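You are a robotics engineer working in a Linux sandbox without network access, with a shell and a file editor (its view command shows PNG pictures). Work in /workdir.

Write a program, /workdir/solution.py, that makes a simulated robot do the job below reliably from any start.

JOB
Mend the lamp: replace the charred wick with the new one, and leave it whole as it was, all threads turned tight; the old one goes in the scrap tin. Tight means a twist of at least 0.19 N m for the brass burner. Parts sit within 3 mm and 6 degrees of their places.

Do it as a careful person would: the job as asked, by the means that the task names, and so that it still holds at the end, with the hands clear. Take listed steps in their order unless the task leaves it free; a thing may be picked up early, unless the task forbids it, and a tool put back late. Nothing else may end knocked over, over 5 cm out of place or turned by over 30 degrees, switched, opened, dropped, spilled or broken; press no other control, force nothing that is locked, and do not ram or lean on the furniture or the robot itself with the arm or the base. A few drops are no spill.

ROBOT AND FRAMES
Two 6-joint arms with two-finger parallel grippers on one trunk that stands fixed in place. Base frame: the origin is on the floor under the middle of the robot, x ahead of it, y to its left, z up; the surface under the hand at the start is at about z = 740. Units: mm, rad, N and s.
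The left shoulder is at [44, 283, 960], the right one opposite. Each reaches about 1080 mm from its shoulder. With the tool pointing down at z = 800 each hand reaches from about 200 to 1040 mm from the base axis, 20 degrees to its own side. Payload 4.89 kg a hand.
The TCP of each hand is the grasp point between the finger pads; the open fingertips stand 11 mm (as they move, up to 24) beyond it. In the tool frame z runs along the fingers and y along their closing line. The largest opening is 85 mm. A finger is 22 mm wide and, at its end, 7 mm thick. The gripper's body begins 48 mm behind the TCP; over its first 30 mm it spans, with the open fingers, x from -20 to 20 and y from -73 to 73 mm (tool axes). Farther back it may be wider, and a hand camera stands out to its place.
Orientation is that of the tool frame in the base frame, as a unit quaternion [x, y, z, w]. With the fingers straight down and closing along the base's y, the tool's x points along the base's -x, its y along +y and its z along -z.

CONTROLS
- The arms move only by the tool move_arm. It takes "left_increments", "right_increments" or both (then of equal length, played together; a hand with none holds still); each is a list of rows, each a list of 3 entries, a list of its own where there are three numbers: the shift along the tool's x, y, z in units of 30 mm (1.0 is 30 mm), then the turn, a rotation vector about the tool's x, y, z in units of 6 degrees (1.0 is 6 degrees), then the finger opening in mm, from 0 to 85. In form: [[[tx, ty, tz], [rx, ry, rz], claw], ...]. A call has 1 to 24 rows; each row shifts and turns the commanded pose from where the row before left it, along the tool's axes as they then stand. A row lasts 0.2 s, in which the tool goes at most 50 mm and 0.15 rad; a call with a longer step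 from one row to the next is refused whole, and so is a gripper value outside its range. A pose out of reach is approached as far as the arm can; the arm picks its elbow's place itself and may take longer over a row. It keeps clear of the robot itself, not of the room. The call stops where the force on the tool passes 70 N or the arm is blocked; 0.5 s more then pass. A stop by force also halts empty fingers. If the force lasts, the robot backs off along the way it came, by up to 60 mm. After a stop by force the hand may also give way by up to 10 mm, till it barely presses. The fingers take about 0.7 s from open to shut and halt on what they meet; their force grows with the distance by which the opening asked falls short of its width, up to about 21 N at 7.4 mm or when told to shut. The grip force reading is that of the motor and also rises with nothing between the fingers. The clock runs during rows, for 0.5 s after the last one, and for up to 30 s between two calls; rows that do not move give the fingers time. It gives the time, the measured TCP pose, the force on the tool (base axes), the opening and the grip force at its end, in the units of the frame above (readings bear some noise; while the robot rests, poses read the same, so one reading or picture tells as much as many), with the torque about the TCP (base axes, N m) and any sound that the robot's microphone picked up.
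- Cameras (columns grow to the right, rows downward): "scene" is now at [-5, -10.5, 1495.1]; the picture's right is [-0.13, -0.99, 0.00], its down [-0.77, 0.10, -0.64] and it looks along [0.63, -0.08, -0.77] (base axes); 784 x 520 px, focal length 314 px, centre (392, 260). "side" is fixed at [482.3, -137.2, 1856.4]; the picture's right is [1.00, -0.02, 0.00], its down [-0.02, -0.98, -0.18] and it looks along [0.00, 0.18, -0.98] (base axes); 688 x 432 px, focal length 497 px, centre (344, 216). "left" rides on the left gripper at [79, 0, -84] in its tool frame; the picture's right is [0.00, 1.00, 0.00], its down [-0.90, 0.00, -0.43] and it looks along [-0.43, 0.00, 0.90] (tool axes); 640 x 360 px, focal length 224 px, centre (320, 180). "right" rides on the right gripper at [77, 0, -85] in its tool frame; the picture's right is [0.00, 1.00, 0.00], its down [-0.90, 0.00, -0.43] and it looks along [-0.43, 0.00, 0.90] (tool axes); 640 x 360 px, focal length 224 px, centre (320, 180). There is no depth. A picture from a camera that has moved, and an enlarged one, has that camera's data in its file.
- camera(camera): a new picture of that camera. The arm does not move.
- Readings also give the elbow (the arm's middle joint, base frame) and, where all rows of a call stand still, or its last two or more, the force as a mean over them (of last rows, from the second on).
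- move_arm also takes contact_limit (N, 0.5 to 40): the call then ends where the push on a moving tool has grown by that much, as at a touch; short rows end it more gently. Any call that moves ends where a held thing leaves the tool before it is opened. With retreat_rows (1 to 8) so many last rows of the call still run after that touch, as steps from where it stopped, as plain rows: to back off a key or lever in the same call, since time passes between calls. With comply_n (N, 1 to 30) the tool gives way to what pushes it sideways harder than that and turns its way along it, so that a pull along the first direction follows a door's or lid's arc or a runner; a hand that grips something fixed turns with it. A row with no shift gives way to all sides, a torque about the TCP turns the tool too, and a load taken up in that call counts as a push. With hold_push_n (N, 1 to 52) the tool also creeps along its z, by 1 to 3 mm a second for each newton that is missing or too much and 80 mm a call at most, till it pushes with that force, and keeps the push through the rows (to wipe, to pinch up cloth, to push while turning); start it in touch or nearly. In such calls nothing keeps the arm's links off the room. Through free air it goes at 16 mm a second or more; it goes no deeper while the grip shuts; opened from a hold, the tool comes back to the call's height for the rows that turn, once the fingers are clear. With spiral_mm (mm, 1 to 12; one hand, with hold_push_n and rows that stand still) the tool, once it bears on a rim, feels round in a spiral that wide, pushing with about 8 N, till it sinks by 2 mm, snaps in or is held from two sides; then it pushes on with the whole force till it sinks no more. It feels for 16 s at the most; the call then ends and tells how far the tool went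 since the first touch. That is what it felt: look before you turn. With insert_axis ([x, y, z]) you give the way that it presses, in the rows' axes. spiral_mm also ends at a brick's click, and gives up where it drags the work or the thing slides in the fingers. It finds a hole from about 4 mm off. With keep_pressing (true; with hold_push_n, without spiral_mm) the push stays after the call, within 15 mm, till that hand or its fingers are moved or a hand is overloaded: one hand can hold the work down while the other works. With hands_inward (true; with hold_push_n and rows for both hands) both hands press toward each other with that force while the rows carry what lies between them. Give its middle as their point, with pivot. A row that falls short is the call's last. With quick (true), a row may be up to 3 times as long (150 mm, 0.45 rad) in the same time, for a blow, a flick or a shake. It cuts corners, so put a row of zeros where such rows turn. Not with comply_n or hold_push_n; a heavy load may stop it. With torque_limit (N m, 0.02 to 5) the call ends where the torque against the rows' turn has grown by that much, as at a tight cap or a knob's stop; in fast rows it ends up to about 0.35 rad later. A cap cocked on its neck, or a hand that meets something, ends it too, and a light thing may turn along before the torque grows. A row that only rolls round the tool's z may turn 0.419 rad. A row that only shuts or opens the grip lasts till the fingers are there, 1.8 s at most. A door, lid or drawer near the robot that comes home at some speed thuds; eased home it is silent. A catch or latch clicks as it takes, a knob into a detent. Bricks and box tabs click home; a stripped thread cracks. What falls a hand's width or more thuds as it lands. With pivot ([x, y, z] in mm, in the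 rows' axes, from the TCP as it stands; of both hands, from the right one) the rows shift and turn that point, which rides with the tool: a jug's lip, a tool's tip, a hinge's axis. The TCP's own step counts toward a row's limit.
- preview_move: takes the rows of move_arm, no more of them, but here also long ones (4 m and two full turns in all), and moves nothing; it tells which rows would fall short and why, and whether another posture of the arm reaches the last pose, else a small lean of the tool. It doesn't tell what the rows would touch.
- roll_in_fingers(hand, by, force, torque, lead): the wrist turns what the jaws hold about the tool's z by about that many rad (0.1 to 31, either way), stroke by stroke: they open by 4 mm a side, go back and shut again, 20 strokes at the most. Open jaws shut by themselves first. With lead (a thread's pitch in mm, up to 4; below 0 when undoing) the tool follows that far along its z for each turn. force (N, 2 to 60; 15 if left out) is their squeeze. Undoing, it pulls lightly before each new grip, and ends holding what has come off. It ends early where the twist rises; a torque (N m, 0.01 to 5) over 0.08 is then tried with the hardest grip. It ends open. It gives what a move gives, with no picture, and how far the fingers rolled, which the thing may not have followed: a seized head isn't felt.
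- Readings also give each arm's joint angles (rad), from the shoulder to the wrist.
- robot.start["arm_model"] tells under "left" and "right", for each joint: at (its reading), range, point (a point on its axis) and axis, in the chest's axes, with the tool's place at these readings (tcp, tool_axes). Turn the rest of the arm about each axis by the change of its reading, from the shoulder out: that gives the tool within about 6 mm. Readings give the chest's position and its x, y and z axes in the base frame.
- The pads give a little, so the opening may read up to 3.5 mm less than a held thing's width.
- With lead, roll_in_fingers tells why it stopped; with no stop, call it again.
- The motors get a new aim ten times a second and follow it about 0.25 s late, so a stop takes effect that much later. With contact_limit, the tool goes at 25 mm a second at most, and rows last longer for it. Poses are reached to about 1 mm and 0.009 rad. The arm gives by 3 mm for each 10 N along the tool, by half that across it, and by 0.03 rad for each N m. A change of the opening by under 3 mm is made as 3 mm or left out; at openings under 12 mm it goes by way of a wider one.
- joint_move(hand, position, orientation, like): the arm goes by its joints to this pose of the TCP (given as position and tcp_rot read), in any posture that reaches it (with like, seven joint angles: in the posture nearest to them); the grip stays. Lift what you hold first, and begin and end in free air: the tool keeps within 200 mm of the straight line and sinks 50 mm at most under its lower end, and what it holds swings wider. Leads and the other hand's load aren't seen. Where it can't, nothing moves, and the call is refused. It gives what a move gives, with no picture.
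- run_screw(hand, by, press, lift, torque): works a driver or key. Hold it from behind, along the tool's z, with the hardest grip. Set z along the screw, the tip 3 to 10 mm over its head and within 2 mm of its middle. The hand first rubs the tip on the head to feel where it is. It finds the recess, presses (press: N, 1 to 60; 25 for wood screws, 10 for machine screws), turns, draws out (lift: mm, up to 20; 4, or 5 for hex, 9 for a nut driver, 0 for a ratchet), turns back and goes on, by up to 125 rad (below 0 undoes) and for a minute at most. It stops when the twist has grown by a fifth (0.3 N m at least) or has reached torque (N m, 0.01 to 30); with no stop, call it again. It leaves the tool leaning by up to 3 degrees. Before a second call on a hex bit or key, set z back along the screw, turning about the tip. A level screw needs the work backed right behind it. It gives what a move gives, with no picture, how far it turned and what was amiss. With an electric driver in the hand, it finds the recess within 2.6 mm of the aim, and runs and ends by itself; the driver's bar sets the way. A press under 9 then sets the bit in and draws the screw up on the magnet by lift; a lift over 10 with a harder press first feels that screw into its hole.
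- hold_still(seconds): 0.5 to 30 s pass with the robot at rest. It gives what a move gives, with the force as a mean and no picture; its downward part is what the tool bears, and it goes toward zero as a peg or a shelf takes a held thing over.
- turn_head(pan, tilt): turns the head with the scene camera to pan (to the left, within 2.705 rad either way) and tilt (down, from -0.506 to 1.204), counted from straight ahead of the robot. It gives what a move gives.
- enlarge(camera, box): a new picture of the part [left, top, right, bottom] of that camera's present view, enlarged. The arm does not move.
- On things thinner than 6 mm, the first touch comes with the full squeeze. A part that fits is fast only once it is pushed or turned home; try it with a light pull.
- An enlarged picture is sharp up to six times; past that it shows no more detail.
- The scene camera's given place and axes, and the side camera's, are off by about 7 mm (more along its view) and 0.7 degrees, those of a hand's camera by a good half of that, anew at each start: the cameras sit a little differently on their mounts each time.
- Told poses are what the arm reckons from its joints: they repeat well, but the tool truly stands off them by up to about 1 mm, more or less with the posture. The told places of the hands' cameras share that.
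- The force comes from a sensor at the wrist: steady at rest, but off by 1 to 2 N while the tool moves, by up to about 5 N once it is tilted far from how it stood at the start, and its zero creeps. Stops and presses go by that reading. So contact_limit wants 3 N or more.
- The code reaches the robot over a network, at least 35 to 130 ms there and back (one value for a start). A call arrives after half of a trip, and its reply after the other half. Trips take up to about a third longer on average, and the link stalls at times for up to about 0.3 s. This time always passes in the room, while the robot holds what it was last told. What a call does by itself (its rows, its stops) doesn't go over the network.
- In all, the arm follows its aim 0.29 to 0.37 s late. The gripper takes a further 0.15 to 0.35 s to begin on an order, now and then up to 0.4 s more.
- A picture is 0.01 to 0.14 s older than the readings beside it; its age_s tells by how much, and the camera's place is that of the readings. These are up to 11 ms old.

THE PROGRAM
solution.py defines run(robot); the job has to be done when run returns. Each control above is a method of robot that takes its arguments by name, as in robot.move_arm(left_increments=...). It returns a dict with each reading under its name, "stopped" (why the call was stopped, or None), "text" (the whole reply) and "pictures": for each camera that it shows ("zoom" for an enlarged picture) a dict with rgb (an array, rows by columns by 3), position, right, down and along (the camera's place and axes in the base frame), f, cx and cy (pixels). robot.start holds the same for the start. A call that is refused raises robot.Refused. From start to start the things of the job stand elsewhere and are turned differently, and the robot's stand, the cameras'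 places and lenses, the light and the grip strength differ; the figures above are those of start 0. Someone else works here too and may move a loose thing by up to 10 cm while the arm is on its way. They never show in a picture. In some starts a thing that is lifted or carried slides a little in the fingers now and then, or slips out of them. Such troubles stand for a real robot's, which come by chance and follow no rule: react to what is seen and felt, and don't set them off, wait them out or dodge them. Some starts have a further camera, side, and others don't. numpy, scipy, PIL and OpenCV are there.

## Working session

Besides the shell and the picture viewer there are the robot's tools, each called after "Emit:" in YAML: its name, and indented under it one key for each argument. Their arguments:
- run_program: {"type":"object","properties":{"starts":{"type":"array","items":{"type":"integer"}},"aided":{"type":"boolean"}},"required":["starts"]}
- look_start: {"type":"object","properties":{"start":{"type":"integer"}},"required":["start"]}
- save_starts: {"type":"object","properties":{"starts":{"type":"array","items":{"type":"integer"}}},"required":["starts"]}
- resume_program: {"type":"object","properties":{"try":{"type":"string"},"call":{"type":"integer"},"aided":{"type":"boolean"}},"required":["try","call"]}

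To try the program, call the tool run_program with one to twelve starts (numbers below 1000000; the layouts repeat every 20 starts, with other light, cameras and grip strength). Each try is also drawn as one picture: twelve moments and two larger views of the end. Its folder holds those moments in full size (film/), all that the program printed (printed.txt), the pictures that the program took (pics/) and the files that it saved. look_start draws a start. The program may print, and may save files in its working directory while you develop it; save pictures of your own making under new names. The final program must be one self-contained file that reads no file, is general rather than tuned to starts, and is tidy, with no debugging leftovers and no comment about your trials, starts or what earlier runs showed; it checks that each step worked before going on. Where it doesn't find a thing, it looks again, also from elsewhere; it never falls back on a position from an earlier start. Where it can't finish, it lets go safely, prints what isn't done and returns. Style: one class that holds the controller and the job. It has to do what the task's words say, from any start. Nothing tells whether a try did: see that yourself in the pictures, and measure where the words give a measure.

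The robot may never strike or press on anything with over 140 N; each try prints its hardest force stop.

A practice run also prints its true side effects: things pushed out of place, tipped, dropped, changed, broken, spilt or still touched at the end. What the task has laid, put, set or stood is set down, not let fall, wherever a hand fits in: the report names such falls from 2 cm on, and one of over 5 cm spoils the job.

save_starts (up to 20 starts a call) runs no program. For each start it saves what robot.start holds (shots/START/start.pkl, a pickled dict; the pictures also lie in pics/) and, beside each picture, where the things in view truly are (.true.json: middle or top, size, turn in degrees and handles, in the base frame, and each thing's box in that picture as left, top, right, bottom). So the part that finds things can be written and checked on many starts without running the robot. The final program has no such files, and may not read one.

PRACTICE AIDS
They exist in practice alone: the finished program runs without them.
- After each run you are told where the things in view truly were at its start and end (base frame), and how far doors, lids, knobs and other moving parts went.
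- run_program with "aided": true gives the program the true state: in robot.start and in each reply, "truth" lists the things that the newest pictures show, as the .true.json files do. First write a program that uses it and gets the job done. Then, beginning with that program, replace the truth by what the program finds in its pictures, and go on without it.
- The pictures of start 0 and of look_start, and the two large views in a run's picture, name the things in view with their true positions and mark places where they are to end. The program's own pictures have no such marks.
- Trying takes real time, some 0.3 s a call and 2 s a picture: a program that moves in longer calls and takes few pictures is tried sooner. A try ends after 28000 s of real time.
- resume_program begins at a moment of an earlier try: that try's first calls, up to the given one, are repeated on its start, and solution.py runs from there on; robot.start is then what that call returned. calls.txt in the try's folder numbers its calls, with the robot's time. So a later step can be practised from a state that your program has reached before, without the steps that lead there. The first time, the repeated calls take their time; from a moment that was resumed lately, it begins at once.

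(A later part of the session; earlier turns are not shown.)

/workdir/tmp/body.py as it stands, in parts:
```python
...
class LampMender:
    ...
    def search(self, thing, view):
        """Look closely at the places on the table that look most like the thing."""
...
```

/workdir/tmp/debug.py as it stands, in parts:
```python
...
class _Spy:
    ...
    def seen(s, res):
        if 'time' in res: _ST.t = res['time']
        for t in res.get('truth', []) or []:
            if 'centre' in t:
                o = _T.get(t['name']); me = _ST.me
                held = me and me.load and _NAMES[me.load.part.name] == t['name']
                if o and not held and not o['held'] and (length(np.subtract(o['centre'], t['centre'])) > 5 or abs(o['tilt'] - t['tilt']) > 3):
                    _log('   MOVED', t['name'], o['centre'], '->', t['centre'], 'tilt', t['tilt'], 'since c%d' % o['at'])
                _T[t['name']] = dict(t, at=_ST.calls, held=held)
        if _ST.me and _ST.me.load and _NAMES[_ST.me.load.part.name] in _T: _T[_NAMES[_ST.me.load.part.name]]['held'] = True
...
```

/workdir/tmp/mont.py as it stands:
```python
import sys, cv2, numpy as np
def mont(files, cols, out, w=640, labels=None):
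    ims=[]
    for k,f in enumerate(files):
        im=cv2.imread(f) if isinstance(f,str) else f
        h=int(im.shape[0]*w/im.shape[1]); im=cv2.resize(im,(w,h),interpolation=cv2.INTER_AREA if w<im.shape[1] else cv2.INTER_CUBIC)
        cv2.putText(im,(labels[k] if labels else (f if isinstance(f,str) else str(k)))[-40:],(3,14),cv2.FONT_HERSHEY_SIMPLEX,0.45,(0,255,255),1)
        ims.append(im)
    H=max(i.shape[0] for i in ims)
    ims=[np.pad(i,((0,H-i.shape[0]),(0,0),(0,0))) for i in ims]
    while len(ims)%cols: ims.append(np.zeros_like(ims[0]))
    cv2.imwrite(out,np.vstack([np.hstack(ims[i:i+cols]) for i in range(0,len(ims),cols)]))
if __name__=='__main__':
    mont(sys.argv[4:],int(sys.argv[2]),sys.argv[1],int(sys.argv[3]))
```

```bash
cd /workdir/runs; for s in 1 4 5; do echo == $s; tail -16 015_start$s/log.txt | cut -c1-260; done; echo; grep -H "MOVED\|SOUND\|= False" 015_start*/log.txt | cut -c1-200
```

```text
== 1
  53.0 c35    fit shade p15 (6, 6) q 0.84 d [1.2, -0.3, 0.0] tilt [-0.0, -0.2] ERR [0.2, 0.5, 0.5] ttilt 0 yaw -81.0
  53.0 c35   < set_aside = True
  53.0 c35 > bring chimney
  53.0 c35   < parking_spot chimney ['left'] = [620.0, -136.0, 740.0]
  53.0 c35   < plan chimney [620.0, -136.0, 740.0] = ('left', np.float64(0.0), np.float64(0.0))
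  53.0 c35 > pick chimney left 0.0 0.0
  56.9 c38    fit chimney p16 (15, 0.0) q 0.67 d [0.4, -0.8, 0.0] tilt [0.0, 0.0] ERR [0.2, 0.1, 0.0] ttilt 0 yaw -81.0
  61.1 c40    fit chimney p17 (8, 0.0) q 0.51 d [-0.2, 0.0, 0.0] tilt [0.0, 0.0] ERR [0.0, 0.1, 0.0] ttilt 0 yaw -81.0
  62.9 c41   < grip 0 = 36.0
  62.9 c42    fit chimney p18 (8, 0.0) q 0.6 d [-0.4, -0.3, 0.0] tilt [0.0, 0.0] ERR [-0.4, -0.2, 0.0] ttilt 0 yaw -81.0
  65.0 c43   < pick = True
  65.0 c43 > set_aside [620.0, -136.0, 740.0]
  65.0 c43 > lower [620.0, -136.0, 740.0] 0.0
  66.6 c44    STOP row 4 (left hand): the held thing left the tool; the commanded pose is now the measured one [703.7, 115.9, 999.5] F [-0.1, -0.4, 0.1] Tz 0.0 w 0.0
  66.6 c46      T {'oil lamp font': ([754.0, 270.0, 797.0], 0), 'wick': ([866.0, 409.0, 755.0], 0), 'glass chimney': ([637.0, 167.0, 768.0], 98), 'milk glass shade': ([705.0, 475.0, 792.0], 0), 'brass burner': ([754.0, 270.0, 842.0], 0), 'scrap tin': ([727.0, 
  66.6 c46 > withdraw
== 4
 200.7 c132    MOVED scrolled arm [783.0, -557.0, 781.0] -> [783.0, -599.0, 781.0] tilt 0 since c132
 200.7 c132    MOVED scrolled arm [783.0, -599.0, 781.0] -> [783.0, -641.0, 781.0] tilt 0 since c132
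 200.7 c132   < grip 0 = 53.2
 200.7 c133    MOVED scrolled arm [783.0, -641.0, 781.0] -> [783.0, -557.0, 781.0] tilt 0 since c132
 200.7 c133    MOVED scrolled arm [783.0, -557.0, 781.0] -> [783.0, -599.0, 781.0] tilt 0 since c133
 200.7 c133    MOVED scrolled arm [783.0, -599.0, 781.0] -> [783.0, -641.0, 781.0] tilt 0 since c133
 200.7 c133    fit burner p40 (8, 0.0) q 0.63 d [-0.2, -1.0, 0.0] tilt [0.0, 0.0] ERR [0.3, 1.0, -0.5] ttilt 0 yaw 75.0
 204.3 c134    MOVED scrolled arm [783.0, -641.0, 781.0] -> [783.0, -557.0, 781.0] tilt 0 since c133
 204.3 c134    MOVED scrolled arm [783.0, -557.0, 781.0] -> [783.0, -599.0, 781.0] tilt 0 since c134
 204.3 c134   < pick = True
 204.3 c134 > put_on_lamp [804.1, 83.0, 818.0]
 207.8 c136    fit font p41 (15, 0.0) q 0.81 d [-0.4, 0.0, 0.0] tilt [0.0, 0.0] ERR [-0.3, 1.0, 0.5] ttilt 0 yaw -45.0
 207.8 c136 > lower [803.7, 83.0, 822.0] 0.0 35.0
 209.3 c137    STOP row 3 (left hand): the held thing left the tool; the commanded pose is now the measured one [803.4, 134.0, 926.3] F [0.3, -0.2, 0.6] Tz 0.01 w 0.0
 209.3 c139      T {'oil lamp font': ([804.0, 82.0, 797.0], 0), 'wick': ([804.0, 82.0, 842.0], 0), 'glass chimney': ([624.0, 123.0, 805.0], 0), 'milk glass shade': ([727.0, 281.0, 792.0], 0), 'brass burner': ([824.0, 196.0, 764.0], 0), 'scrap tin': ([729.0, -8
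 209.3 c139 > withdraw
== 5
  47.6 c32      at [592.2, 432.0, 843.5] want [592.7, 432.0, 842.8] F [-0.5, -0.7, 0.8]
  47.6 c32 > let_go
  49.2 c33   < grip 80 = 79.5
  51.1 c35    fit shade p15 (6, 6) q 0.86 d [-0.4, 0.8, 0.5] tilt [0.1, -0.3] ERR [0.7, 0.6, 1.0] ttilt 0 yaw -135.0
  51.1 c35   < set_aside = True
  51.1 c35 > bring chimney
  51.1 c35   < parking_spot chimney ['left'] = [784.0, 116.0, 740.0]
  51.1 c35   < plan chimney [784.0, 116.0, 740.0] = ('left', np.float64(0.0), np.float64(0.0))
  51.1 c35 > pick chimney left 0.0 0.0
  54.9 c38    fit chimney p16 (15, 0.0) q 0.69 d [0.1, 0.1, 0.0] tilt [0.0, 0.0] ERR [-0.0, 0.8, 0.0] ttilt 0 yaw -135.0
  59.1 c40    fit chimney p17 (8, 0.0) q 0.49 d [0.4, -0.6, 0.0] tilt [0.0, 0.0] ERR [0.4, 0.1, 0.0] ttilt 0 yaw -135.0
  61.4 c41   < grip 0 = 36.5
  61.4 c42    fit chimney p18 (8, 0.0) q 0.55 d [0.0, 1.0, 0.0] tilt [0.0, 0.0] ERR [0.4, 0.2, 0.0] ttilt 0 yaw -135.0
  63.1 c43    STOP row 6 (left hand): the held thing left the tool; the commanded pose is now the measured one [655.3, 244.3, 999.9] F [-0.3, 0.1, -0.1] Tz 0.0 w 18.0
  63.1 c45      T {'oil lamp font': ([655.0, 243.0, 797.0], 0), 'wick': ([739.0, 355.0, 755.0], 0), 'glass chimney': ([655.0, 243.0, 896.0], 0), 'milk glass shade': ([591.0, 432.0, 792.0], 0), 'brass burner': ([655.0, 243.0, 842.0], 0), 'charred wick': ([655.0
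  63.1 c45 > withdraw

015_start0/log.txt:   0.0 c0    MOVED scrolled arm [633.0, -557.0, 781.0] -> [633.0, -599.0, 781.0] tilt 0 since c0
015_start0/log.txt:   0.0 c0    MOVED scrolled arm [633.0, -599.0, 781.0] -> [633.0, -641.0, 781.0] tilt 0 since c0
015_start0/log.txt:   3.9 c1    MOVED scrolled arm [633.0, -641.0, 781.0] -> [633.0, -557.0, 781.0] tilt 0 since c0
015_start0/log.txt:   3.9 c1    MOVED scrolled arm [633.0, -557.0, 781.0] -> [633.0, -599.0, 781.0] tilt 0 since c1
015_start0/log.txt:   3.9 c1    MOVED scrolled arm [633.0, -599.0, 781.0] -> [633.0, -641.0, 781.0] tilt 0 since c1
015_start0/log.txt:  67.7 c44    MOVED scrolled arm [633.0, -641.0, 781.0] -> [633.0, -557.0, 781.0] tilt 0 since c1
015_start0/log.txt:  69.3 c45    MOVED scrolled arm [633.0, -557.0, 781.0] -> [633.0, -599.0, 781.0] tilt 0 since c45
015_start0/log.txt:  69.3 c45    MOVED scrolled arm [633.0, -599.0, 781.0] -> [633.0, -641.0, 781.0] tilt 0 since c45
015_start0/log.txt:  69.3 c46    MOVED scrolled arm [633.0, -641.0, 781.0] -> [633.0, -557.0, 781.0] tilt 0 since c45
015_start0/log.txt:  69.3 c46    MOVED scrolled arm [633.0, -557.0, 781.0] -> [633.0, -599.0, 781.0] tilt 0 since c46
015_start0/log.txt:  69.3 c46    MOVED scrolled arm [633.0, -599.0, 781.0] -> [633.0, -641.0, 781.0] tilt 0 since c46
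015_start0/log.txt:  70.7 c47    MOVED scrolled arm [633.0, -641.0, 781.0] -> [633.0, -557.0, 781.0] tilt 0 since c46
015_start0/log.txt:  70.7 c47    MOVED scrolled arm [633.0, -557.0, 781.0] -> [633.0, -599.0, 781.0] tilt 0 since c47
015_start0/log.txt:  70.7 c47    MOVED scrolled arm [633.0, -599.0, 781.0] -> [633.0, -641.0, 781.0] tilt 0 since c47
015_start0/log.txt:  72.7 c48    MOVED scrolled arm [633.0, -641.0, 781.0] -> [633.0, -557.0, 781.0] tilt 0 since c47
015_start0/log.txt:  72.7 c48    MOVED scrolled arm [633.0, -557.0, 781.0] -> [633.0, -599.0, 781.0] tilt 0 since c48
015_start0/log.txt:  72.7 c48    MOVED scrolled arm [633.0, -599.0, 781.0] -> [633.0, -641.0, 781.0] tilt 0 since c48
015_start0/log.txt:  74.1 c49    MOVED scrolled arm [633.0, -641.0, 781.0] -> [633.0, -557.0, 781.0] tilt 0 since c48
015_start0/log.txt:  74.1 c49    MOVED scrolled arm [633.0, -557.0, 781.0] -> [633.0, -599.0, 781.0] tilt 0 since c49
015_start0/log.txt:  74.1 c49    MOVED scrolled arm [633.0, -599.0, 781.0] -> [633.0, -641.0, 781.0] tilt 0 since c49
015_start0/log.txt:  76.2 c50    MOVED scrolled arm [633.0, -641.0, 781.0] -> [633.0, -557.0, 781.0] tilt 0 since c49
015_start0/log.txt:  76.2 c50    MOVED scrolled arm [633.0, -557.0, 781.0] -> [633.0, -599.0, 781.0] tilt 0 since c50
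015_start0/log.txt:  76.2 c51    MOVED scrolled arm [633.0, -599.0, 781.0] -> [633.0, -557.0, 781.0] tilt 0 since c50
015_start0/log.txt:  76.2 c51    MOVED scrolled arm [633.0, -557.0, 781.0] -> [633.0, -599.0, 781.0] tilt 0 since c51
015_start0/log.txt: 138.1 c80    MOVED scrolled arm [633.0, -599.0, 781.0] -> [633.0, -557.0, 781.0] tilt 0 since c51
015_start0/log.txt: 138.1 c80    MOVED scrolled arm [633.0, -557.0, 781.0] -> [633.0, -599.0, 781.0] tilt 0 since c80
015_start0/log.txt: 138.1 c80    MOVED scrolled arm [633.0, -599.0, 781.0] -> [633.0, -641.0, 781.0] tilt 0 since c80
015_start0/log.txt: 138.1 c80    MOVED scrolled arm [633.0, -641.0, 781.0] -> [633.0, -683.0, 781.0] tilt 0 since c80
015_start0/log.txt: 139.7 c81    MOVED scrolled arm [633.0, -683.0, 781.0] -> [633.0, -557.0, 781.0] tilt 0 since c80
015_start0/log.txt: 139.7 c81    MOVED scrolled arm [633.0, -557.0, 781.0] -> [633.0, -599.0, 781.0] tilt 0 since c81
015_start0/log.txt: 139.7 c81    MOVED scrolled arm [633.0, -599.0, 781.0] -> [633.0, -641.0, 781.0] tilt 0 since c81
015_start0/log.txt: 139.7 c81    MOVED scrolled arm [633.0, -641.0, 781.0] -> [633.0, -683.0, 781.0] tilt 0 since c81
015_start0/log.txt: 139.7 c82    MOVED scrolled arm [633.0, -683.0, 781.0] -> [633.0, -557.0, 781.0] tilt 0 since c81
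015_start0/log.txt: 139.7 c82    MOVED scrolled arm [633.0, -557.0, 781.0] -> [633.0, -599.0, 781.0] tilt 0 since c82
015_start0/log.txt: 139.7 c82    MOVED scrolled arm [633.0, -599.0, 781.0] -> [633.0, -641.0, 781.0] tilt 0 since c82
015_start0/log.txt: 139.7 c82    MOVED scrolled arm [633.0, -641.0, 781.0] -> [633.0, -683.0, 781.0] tilt 0 since c82
015_start0/log.txt: 141.1 c83    MOVED scrolled arm [633.0, -683.0, 781.0] -> [633.0, -557.0, 781.0] tilt 0 since c82
015_start0/log.txt: 141.1 c83    MOVED scrolled arm [633.0, -557.0, 781.0] -> [633.0, -599.0, 781.0] tilt 0 since c83
015_start0/log.txt: 141.1 c83    MOVED scrolled arm [633.0, -599.0, 781.0] -> [633.0, -641.0, 781.0] tilt 0 since c83
015_start0/log.txt: 141.1 c83    MOVED scrolled arm [633.0, -641.0, 781.0] -> [633.0, -683.0, 781.0] tilt 0 since c83
015_start0/log.txt: 142.9 c84    MOVED scrolled arm [633.0, -683.0, 781.0] -> [633.0, -557.0, 781.0] tilt 0 since c83
015_start0/log.txt: 142.9 c84    MOVED scrolled arm [633.0, -557.0, 781.0] -> [633.0, -599.0, 781.0] tilt 0 since c84
015_start0/log.txt: 142.9 c84    MOVED scrolled arm [633.0, -599.0, 781.0] -> [633.0, -641.0, 781.0] tilt 0 since c84
015_start0/log.txt: 142.9 c84    MOVED scrolled arm [633.0, -641.0, 781.0] -> [633.0, -683.0, 781.0] tilt 0 since c84
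015_start0/log.txt: 144.2 c85    MOVED scrolled arm [633.0, -683.0, 781.0] -> [633.0, -557.0, 781.0] tilt 0 since c84
015_start0/log.txt: 144.2 c85    MOVED scrolled arm [633.0, -557.0, 781.0] -> [633.0, -599.0, 781.0] tilt 0 since c85
015_start0/log.txt: 144.2 c85    MOVED scrolled arm [633.0, -599.0, 781.0] -> [633.0, -641.0, 781.0] tilt 0 since c85
015_start0/log.txt: 144.2 c85    MOVED scrolled arm [633.0, -641.0, 781.0] -> [633.0, -683.0, 781.0] tilt 0 since c85
015_start0/log.txt: 146.4 c86    MOVED scrolled arm [633.0, -683.0, 781.0] -> [633.0, -557.0, 781.0] tilt 0 since c85
015_start0/log.txt: 146.4 c86    MOVED scrolled arm [633.0, -557.0, 781.0] -> [633.0, -599.0, 781.0] tilt 0 since c86
015_start0/log.txt: 146.4 c86    MOVED scrolled arm [633.0, -599.0, 781.0] -> [633.0, -641.0, 781.0] tilt 0 since c86
015_start0/log.txt: 146.4 c86    MOVED scrolled arm [633.0, -641.0, 781.0] -> [633.0, -683.0, 781.0] tilt 0 since c86
015_start0/log.txt: 146.4 c87    MOVED scrolled arm [633.0, -683.0, 781.0] -> [633.0, -557.0, 781.0] tilt 0 since c86
015_start0/log.txt: 146.4 c87    MOVED scrolled arm [633.0, -557.0, 781.0] -> [633.0, -599.0, 781.0] tilt 0 since c87
015_start0/log.txt: 146.4 c87    MOVED scrolled arm [633.0, -599.0, 781.0] -> [633.0, -641.0, 781.0] tilt 0 since c87
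015_start0/log.txt: 146.4 c87    MOVED scrolled arm [633.0, -641.0, 781.0] -> [633.0, -683.0, 781.0] tilt 0 since c87
015_start0/log.txt: 148.1 c88    MOVED scrolled arm [633.0, -683.0, 781.0] -> [633.0, -557.0, 781.0] tilt 0 since c87
015_start0/log.txt: 148.1 c88    MOVED scrolled arm [633.0, -557.0, 781.0] -> [633.0, -599.0, 781.0] tilt 0 since c88
015_start0/log.txt: 148.1 c88    MOVED scrolled arm [633.0, -599.0, 781.0] -> [633.0, -641.0, 781.0] tilt 0 since c88
015_start0/log.txt: 148.1 c88    MOVED scrolled arm [633.0, -641.0, 781.0] -> [633.0, -683.0, 781.0] tilt 0 since c88
015_start0/log.txt: 160.4 c96    MOVED scrolled arm [633.0, -683.0, 781.0] -> [633.0, -557.0, 781.0] tilt 0 since c88
015_start0/log.txt: 160.4 c96    MOVED scrolled arm [633.0, -557.0, 781.0] -> [633.0, -599.0, 781.0] tilt 0 since c96
015_start0/log.txt: 160.4 c96    MOVED scrolled arm [633.0, -599.0, 781.0] -> [633.0, -641.0, 781.0] tilt 0 since c96
015_start0/log.txt: 161.6 c97    MOVED scrolled arm [633.0, -641.0, 781.0] -> [633.0, -557.0, 781.0] tilt 0 since c96
015_start0/log.txt: 161.6 c97    MOVED scrolled arm [633.0, -557.0, 781.0] -> [633.0, -599.0, 781.0] tilt 0 since c97
015_start0/log.txt: 161.6 c97    MOVED scrolled arm [633.0, -599.0, 781.0] -> [633.0, -641.0, 781.0] tilt 0 since c97
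015_start0/log.txt: 161.6 c98    MOVED scrolled arm [633.0, -641.0, 781.0] -> [633.0, -557.0, 781.0] tilt 0 since c97
015_start0/log.txt: 161.6 c98    MOVED scrolled arm [633.0, -557.0, 781.0] -> [633.0, -599.0, 781.0] tilt 0 since c98
015_start0/log.txt: 161.6 c98    MOVED scrolled arm [633.0, -599.0, 781.0] -> [633.0, -641.0, 781.0] tilt 0 since c98
015_start0/log.txt: 162.8 c99    MOVED scrolled arm [633.0, -641.0, 781.0] -> [633.0, -557.0, 781.0] tilt 0 since c98
015_start0/log.txt: 162.8 c99    MOVED scrolled arm [633.0, -557.0, 781.0] -> [633.0, -599.0, 781.0] tilt 0 since c99
015_start0/log.txt: 162.8 c99    MOVED scrolled arm [633.0, -599.0, 781.0] -> [633.0, -641.0, 781.0] tilt 0 since c99
015_start0/log.txt: 163.8 c100    MOVED scrolled arm [633.0, -641.0, 781.0] -> [633.0, -557.0, 781.0] tilt 0 since c99
015_start0/log.txt: 163.8 c100    MOVED scrolled arm [633.0, -557.0, 781.0] -> [633.0, -599.0, 781.0] tilt 0 since c100
015_start0/log.txt: 163.8 c100    MOVED scrolled arm [633.0, -599.0, 781.0] -> [633.0, -641.0, 781.0] tilt 0 since c100
015_start0/log.txt: 165.3 c101    MOVED scrolled arm [633.0, -641.0, 781.0] -> [633.0, -557.0, 781.0] tilt 0 since c100
015_start0/log.txt: 165.3 c101    MOVED scrolled arm [633.0, -557.0, 781.0] -> [633.0, -599.0, 781.0] tilt 0 since c101
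015_start0/log.txt: 165.3 c101    MOVED scrolled arm [633.0, -599.0, 781.0] -> [633.0, -641.0, 781.0] tilt 0 since c101
015_start0/log.txt: 165.3 c102    MOVED scrolled arm [633.0, -641.0, 781.0] -> [633.0, -557.0, 781.0] tilt 0 since c101
015_start0/log.txt: 165.3 c102    MOVED scrolled arm [633.0, -557.0, 781.0] -> [633.0, -599.0, 781.0] tilt 0 since c102
015_start0/log.txt: 165.3 c102    MOVED scrolled arm [633.0, -599.0, 781.0] -> [633.0, -641.0, 781.0] tilt 0 since c102
015_start0/log.txt: 166.8 c103    MOVED scrolled arm [633.0, -641.0, 781.0] -> [633.0, -557.0, 781.0] tilt 0 since c102
015_start0/log.txt: 166.8 c103    MOVED scrolled arm [633.0, -557.0, 781.0] -> [633.0, -599.0, 781.0] tilt 0 since c103
015_start0/log.txt: 166.8 c103    MOVED scrolled arm [633.0, -599.0, 781.0] -> [633.0, -641.0, 781.0] tilt 0 since c103
015_start0/log.txt: 169.8 c104    MOVED scrolled arm [633.0, -641.0, 781.0] -> [633.0, -557.0, 781.0] tilt 0 since c103
015_start0/log.txt: 169.8 c104    MOVED scrolled arm [633.0, -557.0, 781.0] -> [633.0, -599.0, 781.0] tilt 0 since c104
015_start0/log.txt: 169.8 c104    MOVED scrolled arm [633.0, -599.0, 781.0] -> [633.0, -641.0, 781.0] tilt 0 since c104
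015_start0/log.txt: 171.4 c105    MOVED scrolled arm [633.0, -641.0, 781.0] -> [633.0, -557.0, 781.0] tilt 0 since c104
015_start0/log.txt: 171.4 c105    MOVED scrolled arm [633.0, -557.0, 781.0] -> [633.0, -599.0, 781.0] tilt 0 since c105
015_start0/log.txt: 171.4 c105    MOVED scrolled arm [633.0, -599.0, 781.0] -> [633.0, -641.0, 781.0] tilt 0 since c105
015_start0/log.txt: 173.1 c106    MOVED scrolled arm [633.0, -641.0, 781.0] -> [633.0, -557.0, 781.0] tilt 0 since c105
< truncated lines 145-209 >
...led arm [1089.0, -336.0, 781.0] -> [1118.0, -365.0, 781.0] tilt 0 since c108
015_start2/log.txt: 175.7 c108    MOVED scrolled arm [1118.0, -365.0, 781.0] -> [1148.0, -395.0, 781.0] tilt 0 since c108
015_start2/log.txt: 175.7 c109    MOVED scrolled arm [1148.0, -395.0, 781.0] -> [1089.0, -336.0, 781.0] tilt 0 since c108
015_start2/log.txt: 175.7 c109    MOVED scrolled arm [1089.0, -336.0, 781.0] -> [1118.0, -365.0, 781.0] tilt 0 since c109
015_start2/log.txt: 175.7 c109    MOVED scrolled arm [1118.0, -365.0, 781.0] -> [1148.0, -395.0, 781.0] tilt 0 since c109
015_start2/log.txt: 177.0 c110    MOVED scrolled arm [1148.0, -395.0, 781.0] -> [1089.0, -336.0, 781.0] tilt 0 since c109
015_start2/log.txt: 177.0 c110    MOVED scrolled arm [1089.0, -336.0, 781.0] -> [1118.0, -365.0, 781.0] tilt 0 since c110
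015_start2/log.txt: 177.0 c110    MOVED scrolled arm [1118.0, -365.0, 781.0] -> [1148.0, -395.0, 781.0] tilt 0 since c110
015_start2/log.txt: 177.9 c111    MOVED scrolled arm [1148.0, -395.0, 781.0] -> [1089.0, -336.0, 781.0] tilt 0 since c110
015_start2/log.txt: 177.9 c111    MOVED scrolled arm [1089.0, -336.0, 781.0] -> [1118.0, -365.0, 781.0] tilt 0 since c111
015_start2/log.txt: 177.9 c111    MOVED scrolled arm [1118.0, -365.0, 781.0] -> [1148.0, -395.0, 781.0] tilt 0 since c111
015_start2/log.txt: 179.4 c112    MOVED scrolled arm [1148.0, -395.0, 781.0] -> [1089.0, -336.0, 781.0] tilt 0 since c111
015_start2/log.txt: 179.4 c112    MOVED scrolled arm [1089.0, -336.0, 781.0] -> [1118.0, -365.0, 781.0] tilt 0 since c112
015_start2/log.txt: 179.4 c112    MOVED scrolled arm [1118.0, -365.0, 781.0] -> [1148.0, -395.0, 781.0] tilt 0 since c112
015_start2/log.txt: 179.4 c113    MOVED scrolled arm [1148.0, -395.0, 781.0] -> [1089.0, -336.0, 781.0] tilt 0 since c112
015_start2/log.txt: 179.4 c113    MOVED scrolled arm [1089.0, -336.0, 781.0] -> [1118.0, -365.0, 781.0] tilt 0 since c113
015_start2/log.txt: 179.4 c113    MOVED scrolled arm [1118.0, -365.0, 781.0] -> [1148.0, -395.0, 781.0] tilt 0 since c113
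015_start2/log.txt: 180.7 c114    MOVED scrolled arm [1148.0, -395.0, 781.0] -> [1089.0, -336.0, 781.0] tilt 0 since c113
015_start2/log.txt: 180.7 c114    MOVED scrolled arm [1089.0, -336.0, 781.0] -> [1118.0, -365.0, 781.0] tilt 0 since c114
015_start2/log.txt: 180.7 c114    MOVED scrolled arm [1118.0, -365.0, 781.0] -> [1148.0, -395.0, 781.0] tilt 0 since c114
015_start2/log.txt: 183.6 c115    MOVED scrolled arm [1148.0, -395.0, 781.0] -> [1089.0, -336.0, 781.0] tilt 0 since c114
015_start2/log.txt: 183.6 c115    MOVED scrolled arm [1089.0, -336.0, 781.0] -> [1118.0, -365.0, 781.0] tilt 0 since c115
015_start2/log.txt: 183.6 c115    MOVED scrolled arm [1118.0, -365.0, 781.0] -> [1148.0, -395.0, 781.0] tilt 0 since c115
015_start2/log.txt: 185.1 c116    MOVED scrolled arm [1148.0, -395.0, 781.0] -> [1089.0, -336.0, 781.0] tilt 0 since c115
015_start2/log.txt: 185.1 c116    MOVED scrolled arm [1089.0, -336.0, 781.0] -> [1118.0, -365.0, 781.0] tilt 0 since c116
015_start2/log.txt: 185.1 c116    MOVED scrolled arm [1118.0, -365.0, 781.0] -> [1148.0, -395.0, 781.0] tilt 0 since c116
015_start2/log.txt: 186.8 c117    MOVED scrolled arm [1148.0, -395.0, 781.0] -> [1089.0, -336.0, 781.0] tilt 0 since c116
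015_start2/log.txt: 186.8 c117    MOVED scrolled arm [1089.0, -336.0, 781.0] -> [1118.0, -365.0, 781.0] tilt 0 since c117
015_start2/log.txt: 186.8 c117    MOVED scrolled arm [1118.0, -365.0, 781.0] -> [1148.0, -395.0, 781.0] tilt 0 since c117
015_start2/log.txt: 186.8 c118    MOVED scrolled arm [1148.0, -395.0, 781.0] -> [1089.0, -336.0, 781.0] tilt 0 since c117
015_start2/log.txt: 186.8 c118    MOVED scrolled arm [1089.0, -336.0, 781.0] -> [1118.0, -365.0, 781.0] tilt 0 since c118
015_start2/log.txt: 186.8 c118    MOVED scrolled arm [1118.0, -365.0, 781.0] -> [1148.0, -395.0, 781.0] tilt 0 since c118
015_start2/log.txt: 188.4 c119    MOVED scrolled arm [1148.0, -395.0, 781.0] -> [1089.0, -336.0, 781.0] tilt 0 since c118
015_start2/log.txt: 188.4 c119    MOVED scrolled arm [1089.0, -336.0, 781.0] -> [1118.0, -365.0, 781.0] tilt 0 since c119
015_start2/log.txt: 188.4 c119    MOVED scrolled arm [1118.0, -365.0, 781.0] -> [1148.0, -395.0, 781.0] tilt 0 since c119
015_start3/log.txt: 162.9 c96    MOVED scrolled arm [733.0, -457.0, 781.0] -> [733.0, -499.0, 781.0] tilt 0 since c96
015_start3/log.txt: 162.9 c96    MOVED scrolled arm [733.0, -499.0, 781.0] -> [733.0, -541.0, 781.0] tilt 0 since c96
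015_start3/log.txt: 162.9 c96    MOVED scrolled arm [733.0, -541.0, 781.0] -> [733.0, -583.0, 781.0] tilt 0 since c96
015_start3/log.txt: 164.1 c97    MOVED scrolled arm [733.0, -583.0, 781.0] -> [733.0, -457.0, 781.0] tilt 0 since c96
015_start3/log.txt: 164.1 c97    MOVED scrolled arm [733.0, -457.0, 781.0] -> [733.0, -499.0, 781.0] tilt 0 since c97
015_start3/log.txt: 164.1 c97    MOVED scrolled arm [733.0, -499.0, 781.0] -> [733.0, -541.0, 781.0] tilt 0 since c97
015_start3/log.txt: 164.1 c97    MOVED scrolled arm [733.0, -541.0, 781.0] -> [733.0, -583.0, 781.0] tilt 0 since c97
015_start3/log.txt: 164.1 c98    MOVED scrolled arm [733.0, -583.0, 781.0] -> [733.0, -457.0, 781.0] tilt 0 since c97
015_start3/log.txt: 164.1 c98    MOVED scrolled arm [733.0, -457.0, 781.0] -> [733.0, -499.0, 781.0] tilt 0 since c98
015_start3/log.txt: 164.1 c98    MOVED scrolled arm [733.0, -499.0, 781.0] -> [733.0, -541.0, 781.0] tilt 0 since c98
015_start3/log.txt: 164.1 c98    MOVED scrolled arm [733.0, -541.0, 781.0] -> [733.0, -583.0, 781.0] tilt 0 since c98
015_start3/log.txt: 165.3 c99    MOVED scrolled arm [733.0, -583.0, 781.0] -> [733.0, -457.0, 781.0] tilt 0 since c98
015_start3/log.txt: 165.3 c99    MOVED scrolled arm [733.0, -457.0, 781.0] -> [733.0, -499.0, 781.0] tilt 0 since c99
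015_start3/log.txt: 165.3 c99    MOVED scrolled arm [733.0, -499.0, 781.0] -> [733.0, -541.0, 781.0] tilt 0 since c99
015_start3/log.txt: 165.3 c99    MOVED scrolled arm [733.0, -541.0, 781.0] -> [733.0, -583.0, 781.0] tilt 0 since c99
015_start3/log.txt: 166.3 c100    MOVED scrolled arm [733.0, -583.0, 781.0] -> [733.0, -457.0, 781.0] tilt 0 since c99
015_start3/log.txt: 166.3 c100    MOVED scrolled arm [733.0, -457.0, 781.0] -> [733.0, -499.0, 781.0] tilt 0 since c100
015_start3/log.txt: 166.3 c100    MOVED scrolled arm [733.0, -499.0, 781.0] -> [733.0, -541.0, 781.0] tilt 0 since c100
015_start3/log.txt: 166.3 c100    MOVED scrolled arm [733.0, -541.0, 781.0] -> [733.0, -583.0, 781.0] tilt 0 since c100
015_start3/log.txt: 167.9 c101    MOVED scrolled arm [733.0, -583.0, 781.0] -> [733.0, -457.0, 781.0] tilt 0 since c100
015_start3/log.txt: 167.9 c101    MOVED scrolled arm [733.0, -457.0, 781.0] -> [733.0, -499.0, 781.0] tilt 0 since c101
015_start3/log.txt: 167.9 c101    MOVED scrolled arm [733.0, -499.0, 781.0] -> [733.0, -541.0, 781.0] tilt 0 since c101
015_start3/log.txt: 167.9 c102    MOVED scrolled arm [733.0, -541.0, 781.0] -> [733.0, -457.0, 781.0] tilt 0 since c101
015_start3/log.txt: 167.9 c102    MOVED scrolled arm [733.0, -457.0, 781.0] -> [733.0, -499.0, 781.0] tilt 0 since c102
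015_start3/log.txt: 167.9 c102    MOVED scrolled arm [733.0, -499.0, 781.0] -> [733.0, -541.0, 781.0] tilt 0 since c102
015_start3/log.txt: 169.4 c103    MOVED scrolled arm [733.0, -541.0, 781.0] -> [733.0, -457.0, 781.0] tilt 0 since c102
015_start3/log.txt: 169.4 c103    MOVED scrolled arm [733.0, -457.0, 781.0] -> [733.0, -499.0, 781.0] tilt 0 since c103
015_start3/log.txt: 169.4 c103    MOVED scrolled arm [733.0, -499.0, 781.0] -> [733.0, -541.0, 781.0] tilt 0 since c103
015_start3/log.txt: 172.3 c104    MOVED scrolled arm [733.0, -541.0, 781.0] -> [733.0, -457.0, 781.0] tilt 0 since c103
015_start3/log.txt: 172.3 c104    MOVED scrolled arm [733.0, -457.0, 781.0] -> [733.0, -499.0, 781.0] tilt 0 since c104
015_start3/log.txt: 172.3 c104    MOVED scrolled arm [733.0, -499.0, 781.0] -> [733.0, -541.0, 781.0] tilt 0 since c104
015_start3/log.txt: 173.7 c105    MOVED scrolled arm [733.0, -541.0, 781.0] -> [733.0, -457.0, 781.0] tilt 0 since c104
015_start3/log.txt: 173.7 c105    MOVED scrolled arm [733.0, -457.0, 781.0] -> [733.0, -499.0, 781.0] tilt 0 since c105
015_start3/log.txt: 173.7 c105    MOVED scrolled arm [733.0, -499.0, 781.0] -> [733.0, -541.0, 781.0] tilt 0 since c105
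015_start3/log.txt: 175.4 c106    MOVED scrolled arm [733.0, -541.0, 781.0] -> [733.0, -457.0, 781.0] tilt 0 since c105
015_start3/log.txt: 175.4 c106    MOVED scrolled arm [733.0, -457.0, 781.0] -> [733.0, -499.0, 781.0] tilt 0 since c106
015_start3/log.txt: 175.4 c106    MOVED scrolled arm [733.0, -499.0, 781.0] -> [733.0, -541.0, 781.0] tilt 0 since c106
015_start3/log.txt: 175.4 c107    MOVED scrolled arm [733.0, -541.0, 781.0] -> [733.0, -457.0, 781.0] tilt 0 since c106
015_start3/log.txt: 175.4 c107    MOVED scrolled arm [733.0, -457.0, 781.0] -> [733.0, -499.0, 781.0] tilt 0 since c107
015_start3/log.txt: 175.4 c107    MOVED scrolled arm [733.0, -499.0, 781.0] -> [733.0, -541.0, 781.0] tilt 0 since c107
015_start3/log.txt: 177.0 c108    MOVED scrolled arm [733.0, -541.0, 781.0] -> [733.0, -457.0, 781.0] tilt 0 since c107
015_start3/log.txt: 177.0 c108    MOVED scrolled arm [733.0, -457.0, 781.0] -> [733.0, -499.0, 781.0] tilt 0 since c108
015_start3/log.txt: 177.0 c108    MOVED scrolled arm [733.0, -499.0, 781.0] -> [733.0, -541.0, 781.0] tilt 0 since c108
015_start3/log.txt: 177.0 c108    MOVED scrolled arm [733.0, -541.0, 781.0] -> [733.0, -583.0, 781.0] tilt 0 since c108
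015_start4/log.txt: 131.0 c80    MOVED scrolled arm [783.0, -557.0, 781.0] -> [783.0, -599.0, 781.0] tilt 0 since c80
015_start4/log.txt: 132.4 c81    MOVED scrolled arm [783.0, -599.0, 781.0] -> [783.0, -557.0, 781.0] tilt 0 since c80
015_start4/log.txt: 132.4 c81    MOVED scrolled arm [783.0, -557.0, 781.0] -> [783.0, -599.0, 781.0] tilt 0 since c81
015_start4/log.txt: 132.4 c81    MOVED scrolled arm [783.0, -599.0, 781.0] -> [783.0, -641.0, 781.0] tilt 0 since c81
015_start4/log.txt: 132.4 c82    MOVED scrolled arm [783.0, -641.0, 781.0] -> [783.0, -557.0, 781.0] tilt 0 since c81
015_start4/log.txt: 132.4 c82    MOVED scrolled arm [783.0, -557.0, 781.0] -> [783.0, -599.0, 781.0] tilt 0 since c82
015_start4/log.txt: 132.4 c82    MOVED scrolled arm [783.0, -599.0, 781.0] -> [783.0, -641.0, 781.0] tilt 0 since c82
015_start4/log.txt: 133.8 c83    MOVED scrolled arm [783.0, -641.0, 781.0] -> [783.0, -557.0, 781.0] tilt 0 since c82
015_start4/log.txt: 133.8 c83    MOVED scrolled arm [783.0, -557.0, 781.0] -> [783.0, -599.0, 781.0] tilt 0 since c83
015_start4/log.txt: 133.8 c83    MOVED scrolled arm [783.0, -599.0, 781.0] -> [783.0, -641.0, 781.0] tilt 0 since c83
015_start4/log.txt: 135.6 c84    MOVED scrolled arm [783.0, -641.0, 781.0] -> [783.0, -557.0, 781.0] tilt 0 since c83
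015_start4/log.txt: 135.6 c84    MOVED scrolled arm [783.0, -557.0, 781.0] -> [783.0, -599.0, 781.0] tilt 0 since c84
015_start4/log.txt: 135.6 c84    MOVED scrolled arm [783.0, -599.0, 781.0] -> [783.0, -641.0, 781.0] tilt 0 since c84
015_start4/log.txt: 137.1 c85    MOVED scrolled arm [783.0, -641.0, 781.0] -> [783.0, -557.0, 781.0] tilt 0 since c84
015_start4/log.txt: 137.1 c85    MOVED scrolled arm [783.0, -557.0, 781.0] -> [783.0, -599.0, 781.0] tilt 0 since c85
015_start4/log.txt: 137.1 c85    MOVED scrolled arm [783.0, -599.0, 781.0] -> [783.0, -641.0, 781.0] tilt 0 since c85
015_start4/log.txt: 139.2 c86    MOVED scrolled arm [783.0, -641.0, 781.0] -> [783.0, -557.0, 781.0] tilt 0 since c85
015_start4/log.txt: 139.2 c86    MOVED scrolled arm [783.0, -557.0, 781.0] -> [783.0, -599.0, 781.0] tilt 0 since c86
015_start4/log.txt: 139.2 c86    MOVED scrolled arm [783.0, -599.0, 781.0] -> [783.0, -641.0, 781.0] tilt 0 since c86
015_start4/log.txt: 139.2 c87    MOVED scrolled arm [783.0, -641.0, 781.0] -> [783.0, -557.0, 781.0] tilt 0 since c86
015_start4/log.txt: 139.2 c87    MOVED scrolled arm [783.0, -557.0, 781.0] -> [783.0, -599.0, 781.0] tilt 0 since c87
015_start4/log.txt: 139.2 c87    MOVED scrolled arm [783.0, -599.0, 781.0] -> [783.0, -641.0, 781.0] tilt 0 since c87
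015_start4/log.txt: 140.8 c88    MOVED scrolled arm [783.0, -641.0, 781.0] -> [783.0, -557.0, 781.0] tilt 0 since c87
015_start4/log.txt: 140.8 c88    MOVED scrolled arm [783.0, -557.0, 781.0] -> [783.0, -599.0, 781.0] tilt 0 since c88
015_start4/log.txt: 193.2 c127    MOVED scrolled arm [783.0, -599.0, 781.0] -> [783.0, -557.0, 781.0] tilt 0 since c88
015_start4/log.txt: 193.2 c127    MOVED scrolled arm [783.0, -557.0, 781.0] -> [783.0, -599.0, 781.0] tilt 0 since c127
015_start4/log.txt: 194.4 c128    MOVED scrolled arm [783.0, -599.0, 781.0] -> [783.0, -557.0, 781.0] tilt 0 since c127
015_start4/log.txt: 194.4 c128    MOVED scrolled arm [783.0, -557.0, 781.0] -> [783.0, -599.0, 781.0] tilt 0 since c128
015_start4/log.txt: 194.4 c128    MOVED scrolled arm [783.0, -599.0, 781.0] -> [783.0, -641.0, 781.0] tilt 0 since c128
015_start4/log.txt: 194.4 c129    MOVED scrolled arm [783.0, -641.0, 781.0] -> [783.0, -557.0, 781.0] tilt 0 since c128
015_start4/log.txt: 194.4 c129    MOVED scrolled arm [783.0, -557.0, 781.0] -> [783.0, -599.0, 781.0] tilt 0 since c129
015_start4/log.txt: 194.4 c129    MOVED scrolled arm [783.0, -599.0, 781.0] -> [783.0, -641.0, 781.0] tilt 0 since c129
015_start4/log.txt: 198.4 c130    MOVED scrolled arm [783.0, -641.0, 781.0] -> [783.0, -557.0, 781.0] tilt 0 since c129
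015_start4/log.txt: 198.4 c130    MOVED scrolled arm [783.0, -557.0, 781.0] -> [783.0, -599.0, 781.0] tilt 0 since c130
015_start4/log.txt: 198.4 c130    MOVED scrolled arm [783.0, -599.0, 781.0] -> [783.0, -641.0, 781.0] tilt 0 since c130
015_start4/log.txt: 198.4 c131    MOVED scrolled arm [783.0, -641.0, 781.0] -> [783.0, -557.0, 781.0] tilt 0 since c130
015_start4/log.txt: 198.4 c131    MOVED scrolled arm [783.0, -557.0, 781.0] -> [783.0, -599.0, 781.0] tilt 0 since c131
015_start4/log.txt: 198.4 c131    MOVED scrolled arm [783.0, -599.0, 781.0] -> [783.0, -641.0, 781.0] tilt 0 since c131
015_start4/log.txt: 200.7 c132    MOVED scrolled arm [783.0, -641.0, 781.0] -> [783.0, -557.0, 781.0] tilt 0 since c131
015_start4/log.txt: 200.7 c132    MOVED scrolled arm [783.0, -557.0, 781.0] -> [783.0, -599.0, 781.0] tilt 0 since c132
015_start4/log.txt: 200.7 c132    MOVED scrolled arm [783.0, -599.0, 781.0] -> [783.0, -641.0, 781.0] tilt 0 since c132
015_start4/log.txt: 200.7 c133    MOVED scrolled arm [783.0, -641.0, 781.0] -> [783.0, -557.0, 781.0] tilt 0 since c132
015_start4/log.txt: 200.7 c133    MOVED scrolled arm [783.0, -557.0, 781.0] -> [783.0, -599.0, 781.0] tilt 0 since c133
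015_start4/log.txt: 200.7 c133    MOVED scrolled arm [783.0, -599.0, 781.0] -> [783.0, -641.0, 781.0] tilt 0 since c133
015_start4/log.txt: 204.3 c134    MOVED scrolled arm [783.0, -641.0, 781.0] -> [783.0, -557.0, 781.0] tilt 0 since c133
015_start4/log.txt: 204.3 c134    MOVED scrolled arm [783.0, -557.0, 781.0] -> [783.0, -599.0, 781.0] tilt 0 since c134
```

```bash
cd /workdir/runs; sed -i '/MOVED scrolled/d;/MOVED candle/d' 015_start*/log.txt; sed -i "s/if 'centre' in t:/if 'centre' in t and t['name'] in _NAMES.values():/" ../tmp/debug.py
cat > ../tmp/brief.py <<'EOF'
import sys,glob,re,pickle,numpy as np
for d in sorted(glob.glob('/workdir/runs/%s_*'%sys.argv[1]),key=lambda s:int(s.split('start')[1])):
    out=[]
    for l in open(d+'/log.txt'):
        l=l.strip(); m=re.search(r'fit (.*?) p(\d+) \((\d+), ([\d.]+)\) q ([-\d.]+) d (\[.*?\]) tilt (\[.*?\])',l)
        if m:
            dd=eval(m[6])
            if m[4]=='12' and np.linalg.norm(dd)>2.5: out.append('%s slide %s p%s q%s %s %s'%(l.split()[1],m[1],m[2],m[5],m[6],m[7]))
        elif 'MOVED' in l or 'left the tool' in l or '= False' in l or 'Error' in l or 'SOUND' in l or ('STOP' in l and 'touch' not in l and 'torque grew' not in l):
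            out.append(re.sub(r'\s+',' ',l.replace('; the commanded pose is now the measured one','').replace('.0,',',').replace('.0]',']'))[:130])
    print('==',d.split('/')[-1],open(d+'/printed.txt').read().strip().replace('\n',' ')[:60])
    for o in out[:int(sys.argv[2]) if len(sys.argv)>2 else 8]: print('   ',o)
EOF
python ../tmp/brief.py 015; for s in 0 1 2 3 4 5; do grep "grip 0 =" 015_start$s/log.txt | awk '{printf "%s ",$NF}'; echo; done
python ../tmp/mont.py ../tmp/a.png 3 640 $(for s in 1 4 5; do ls 015_start$s/pics/*left.png | tail -1; done) $(for s in 1 4 5; do ls 015_start$s/pics/*scene.png | tail -1; done)
```

```text
== 015_start0 The lamp is mended. real 560 s, cpu 17 s, robot 343 s, pics 
== 015_start1 Stopped: the chimney slipped out. Not done: take off the chi
    66.6 c44 STOP row 4 (left hand): the held thing left the tool [703.7, 115.9, 999.5] F [-0.1, -0.4, 0.1] Tz 0.0 w 0.0
== 015_start2 The lamp is mended. real 600 s, cpu 19 s, robot 371 s, pics 
== 015_start3 The lamp is mended. real 556 s, cpu 16 s, robot 338 s, pics 
== 015_start4 Stopped: the burner slipped out. Not done: screw the burner 
    209.3 c137 STOP row 3 (left hand): the held thing left the tool [803.4, 134, 926.3] F [0.3, -0.2, 0.6] Tz 0.01 w 0.0
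== 015_start5 Stopped: the chimney slipped out. Not done: take off the chi
    63.1 c43 STOP row 6 (left hand): the held thing left the tool [655.3, 244.3, 999.9] F [-0.3, 0.1, -0.1] Tz 0.0 w 18.0
53.2 36.0 54.1 54.1 53.2 53.2 53.2 53.2 25.2 25.2 54.7 54.7 54.7 54.7 54.7 36.0 53.2 
53.2 36.0 
53.1 36.0 54.3 54.3 54.0 54.0 54.0 54.0 25.2 23.7 54.0 53.7 53.1 53.1 53.1 36.0 53.1 
52.8 35.6 53.6 53.6 53.2 53.2 53.2 53.2 24.8 23.6 53.2 53.2 53.2 53.2 53.2 35.6 52.8 
52.1 36.4 53.2 53.2 53.2 53.2 53.2 53.2 25.5 24.9 53.2 
51.9 36.5 
```

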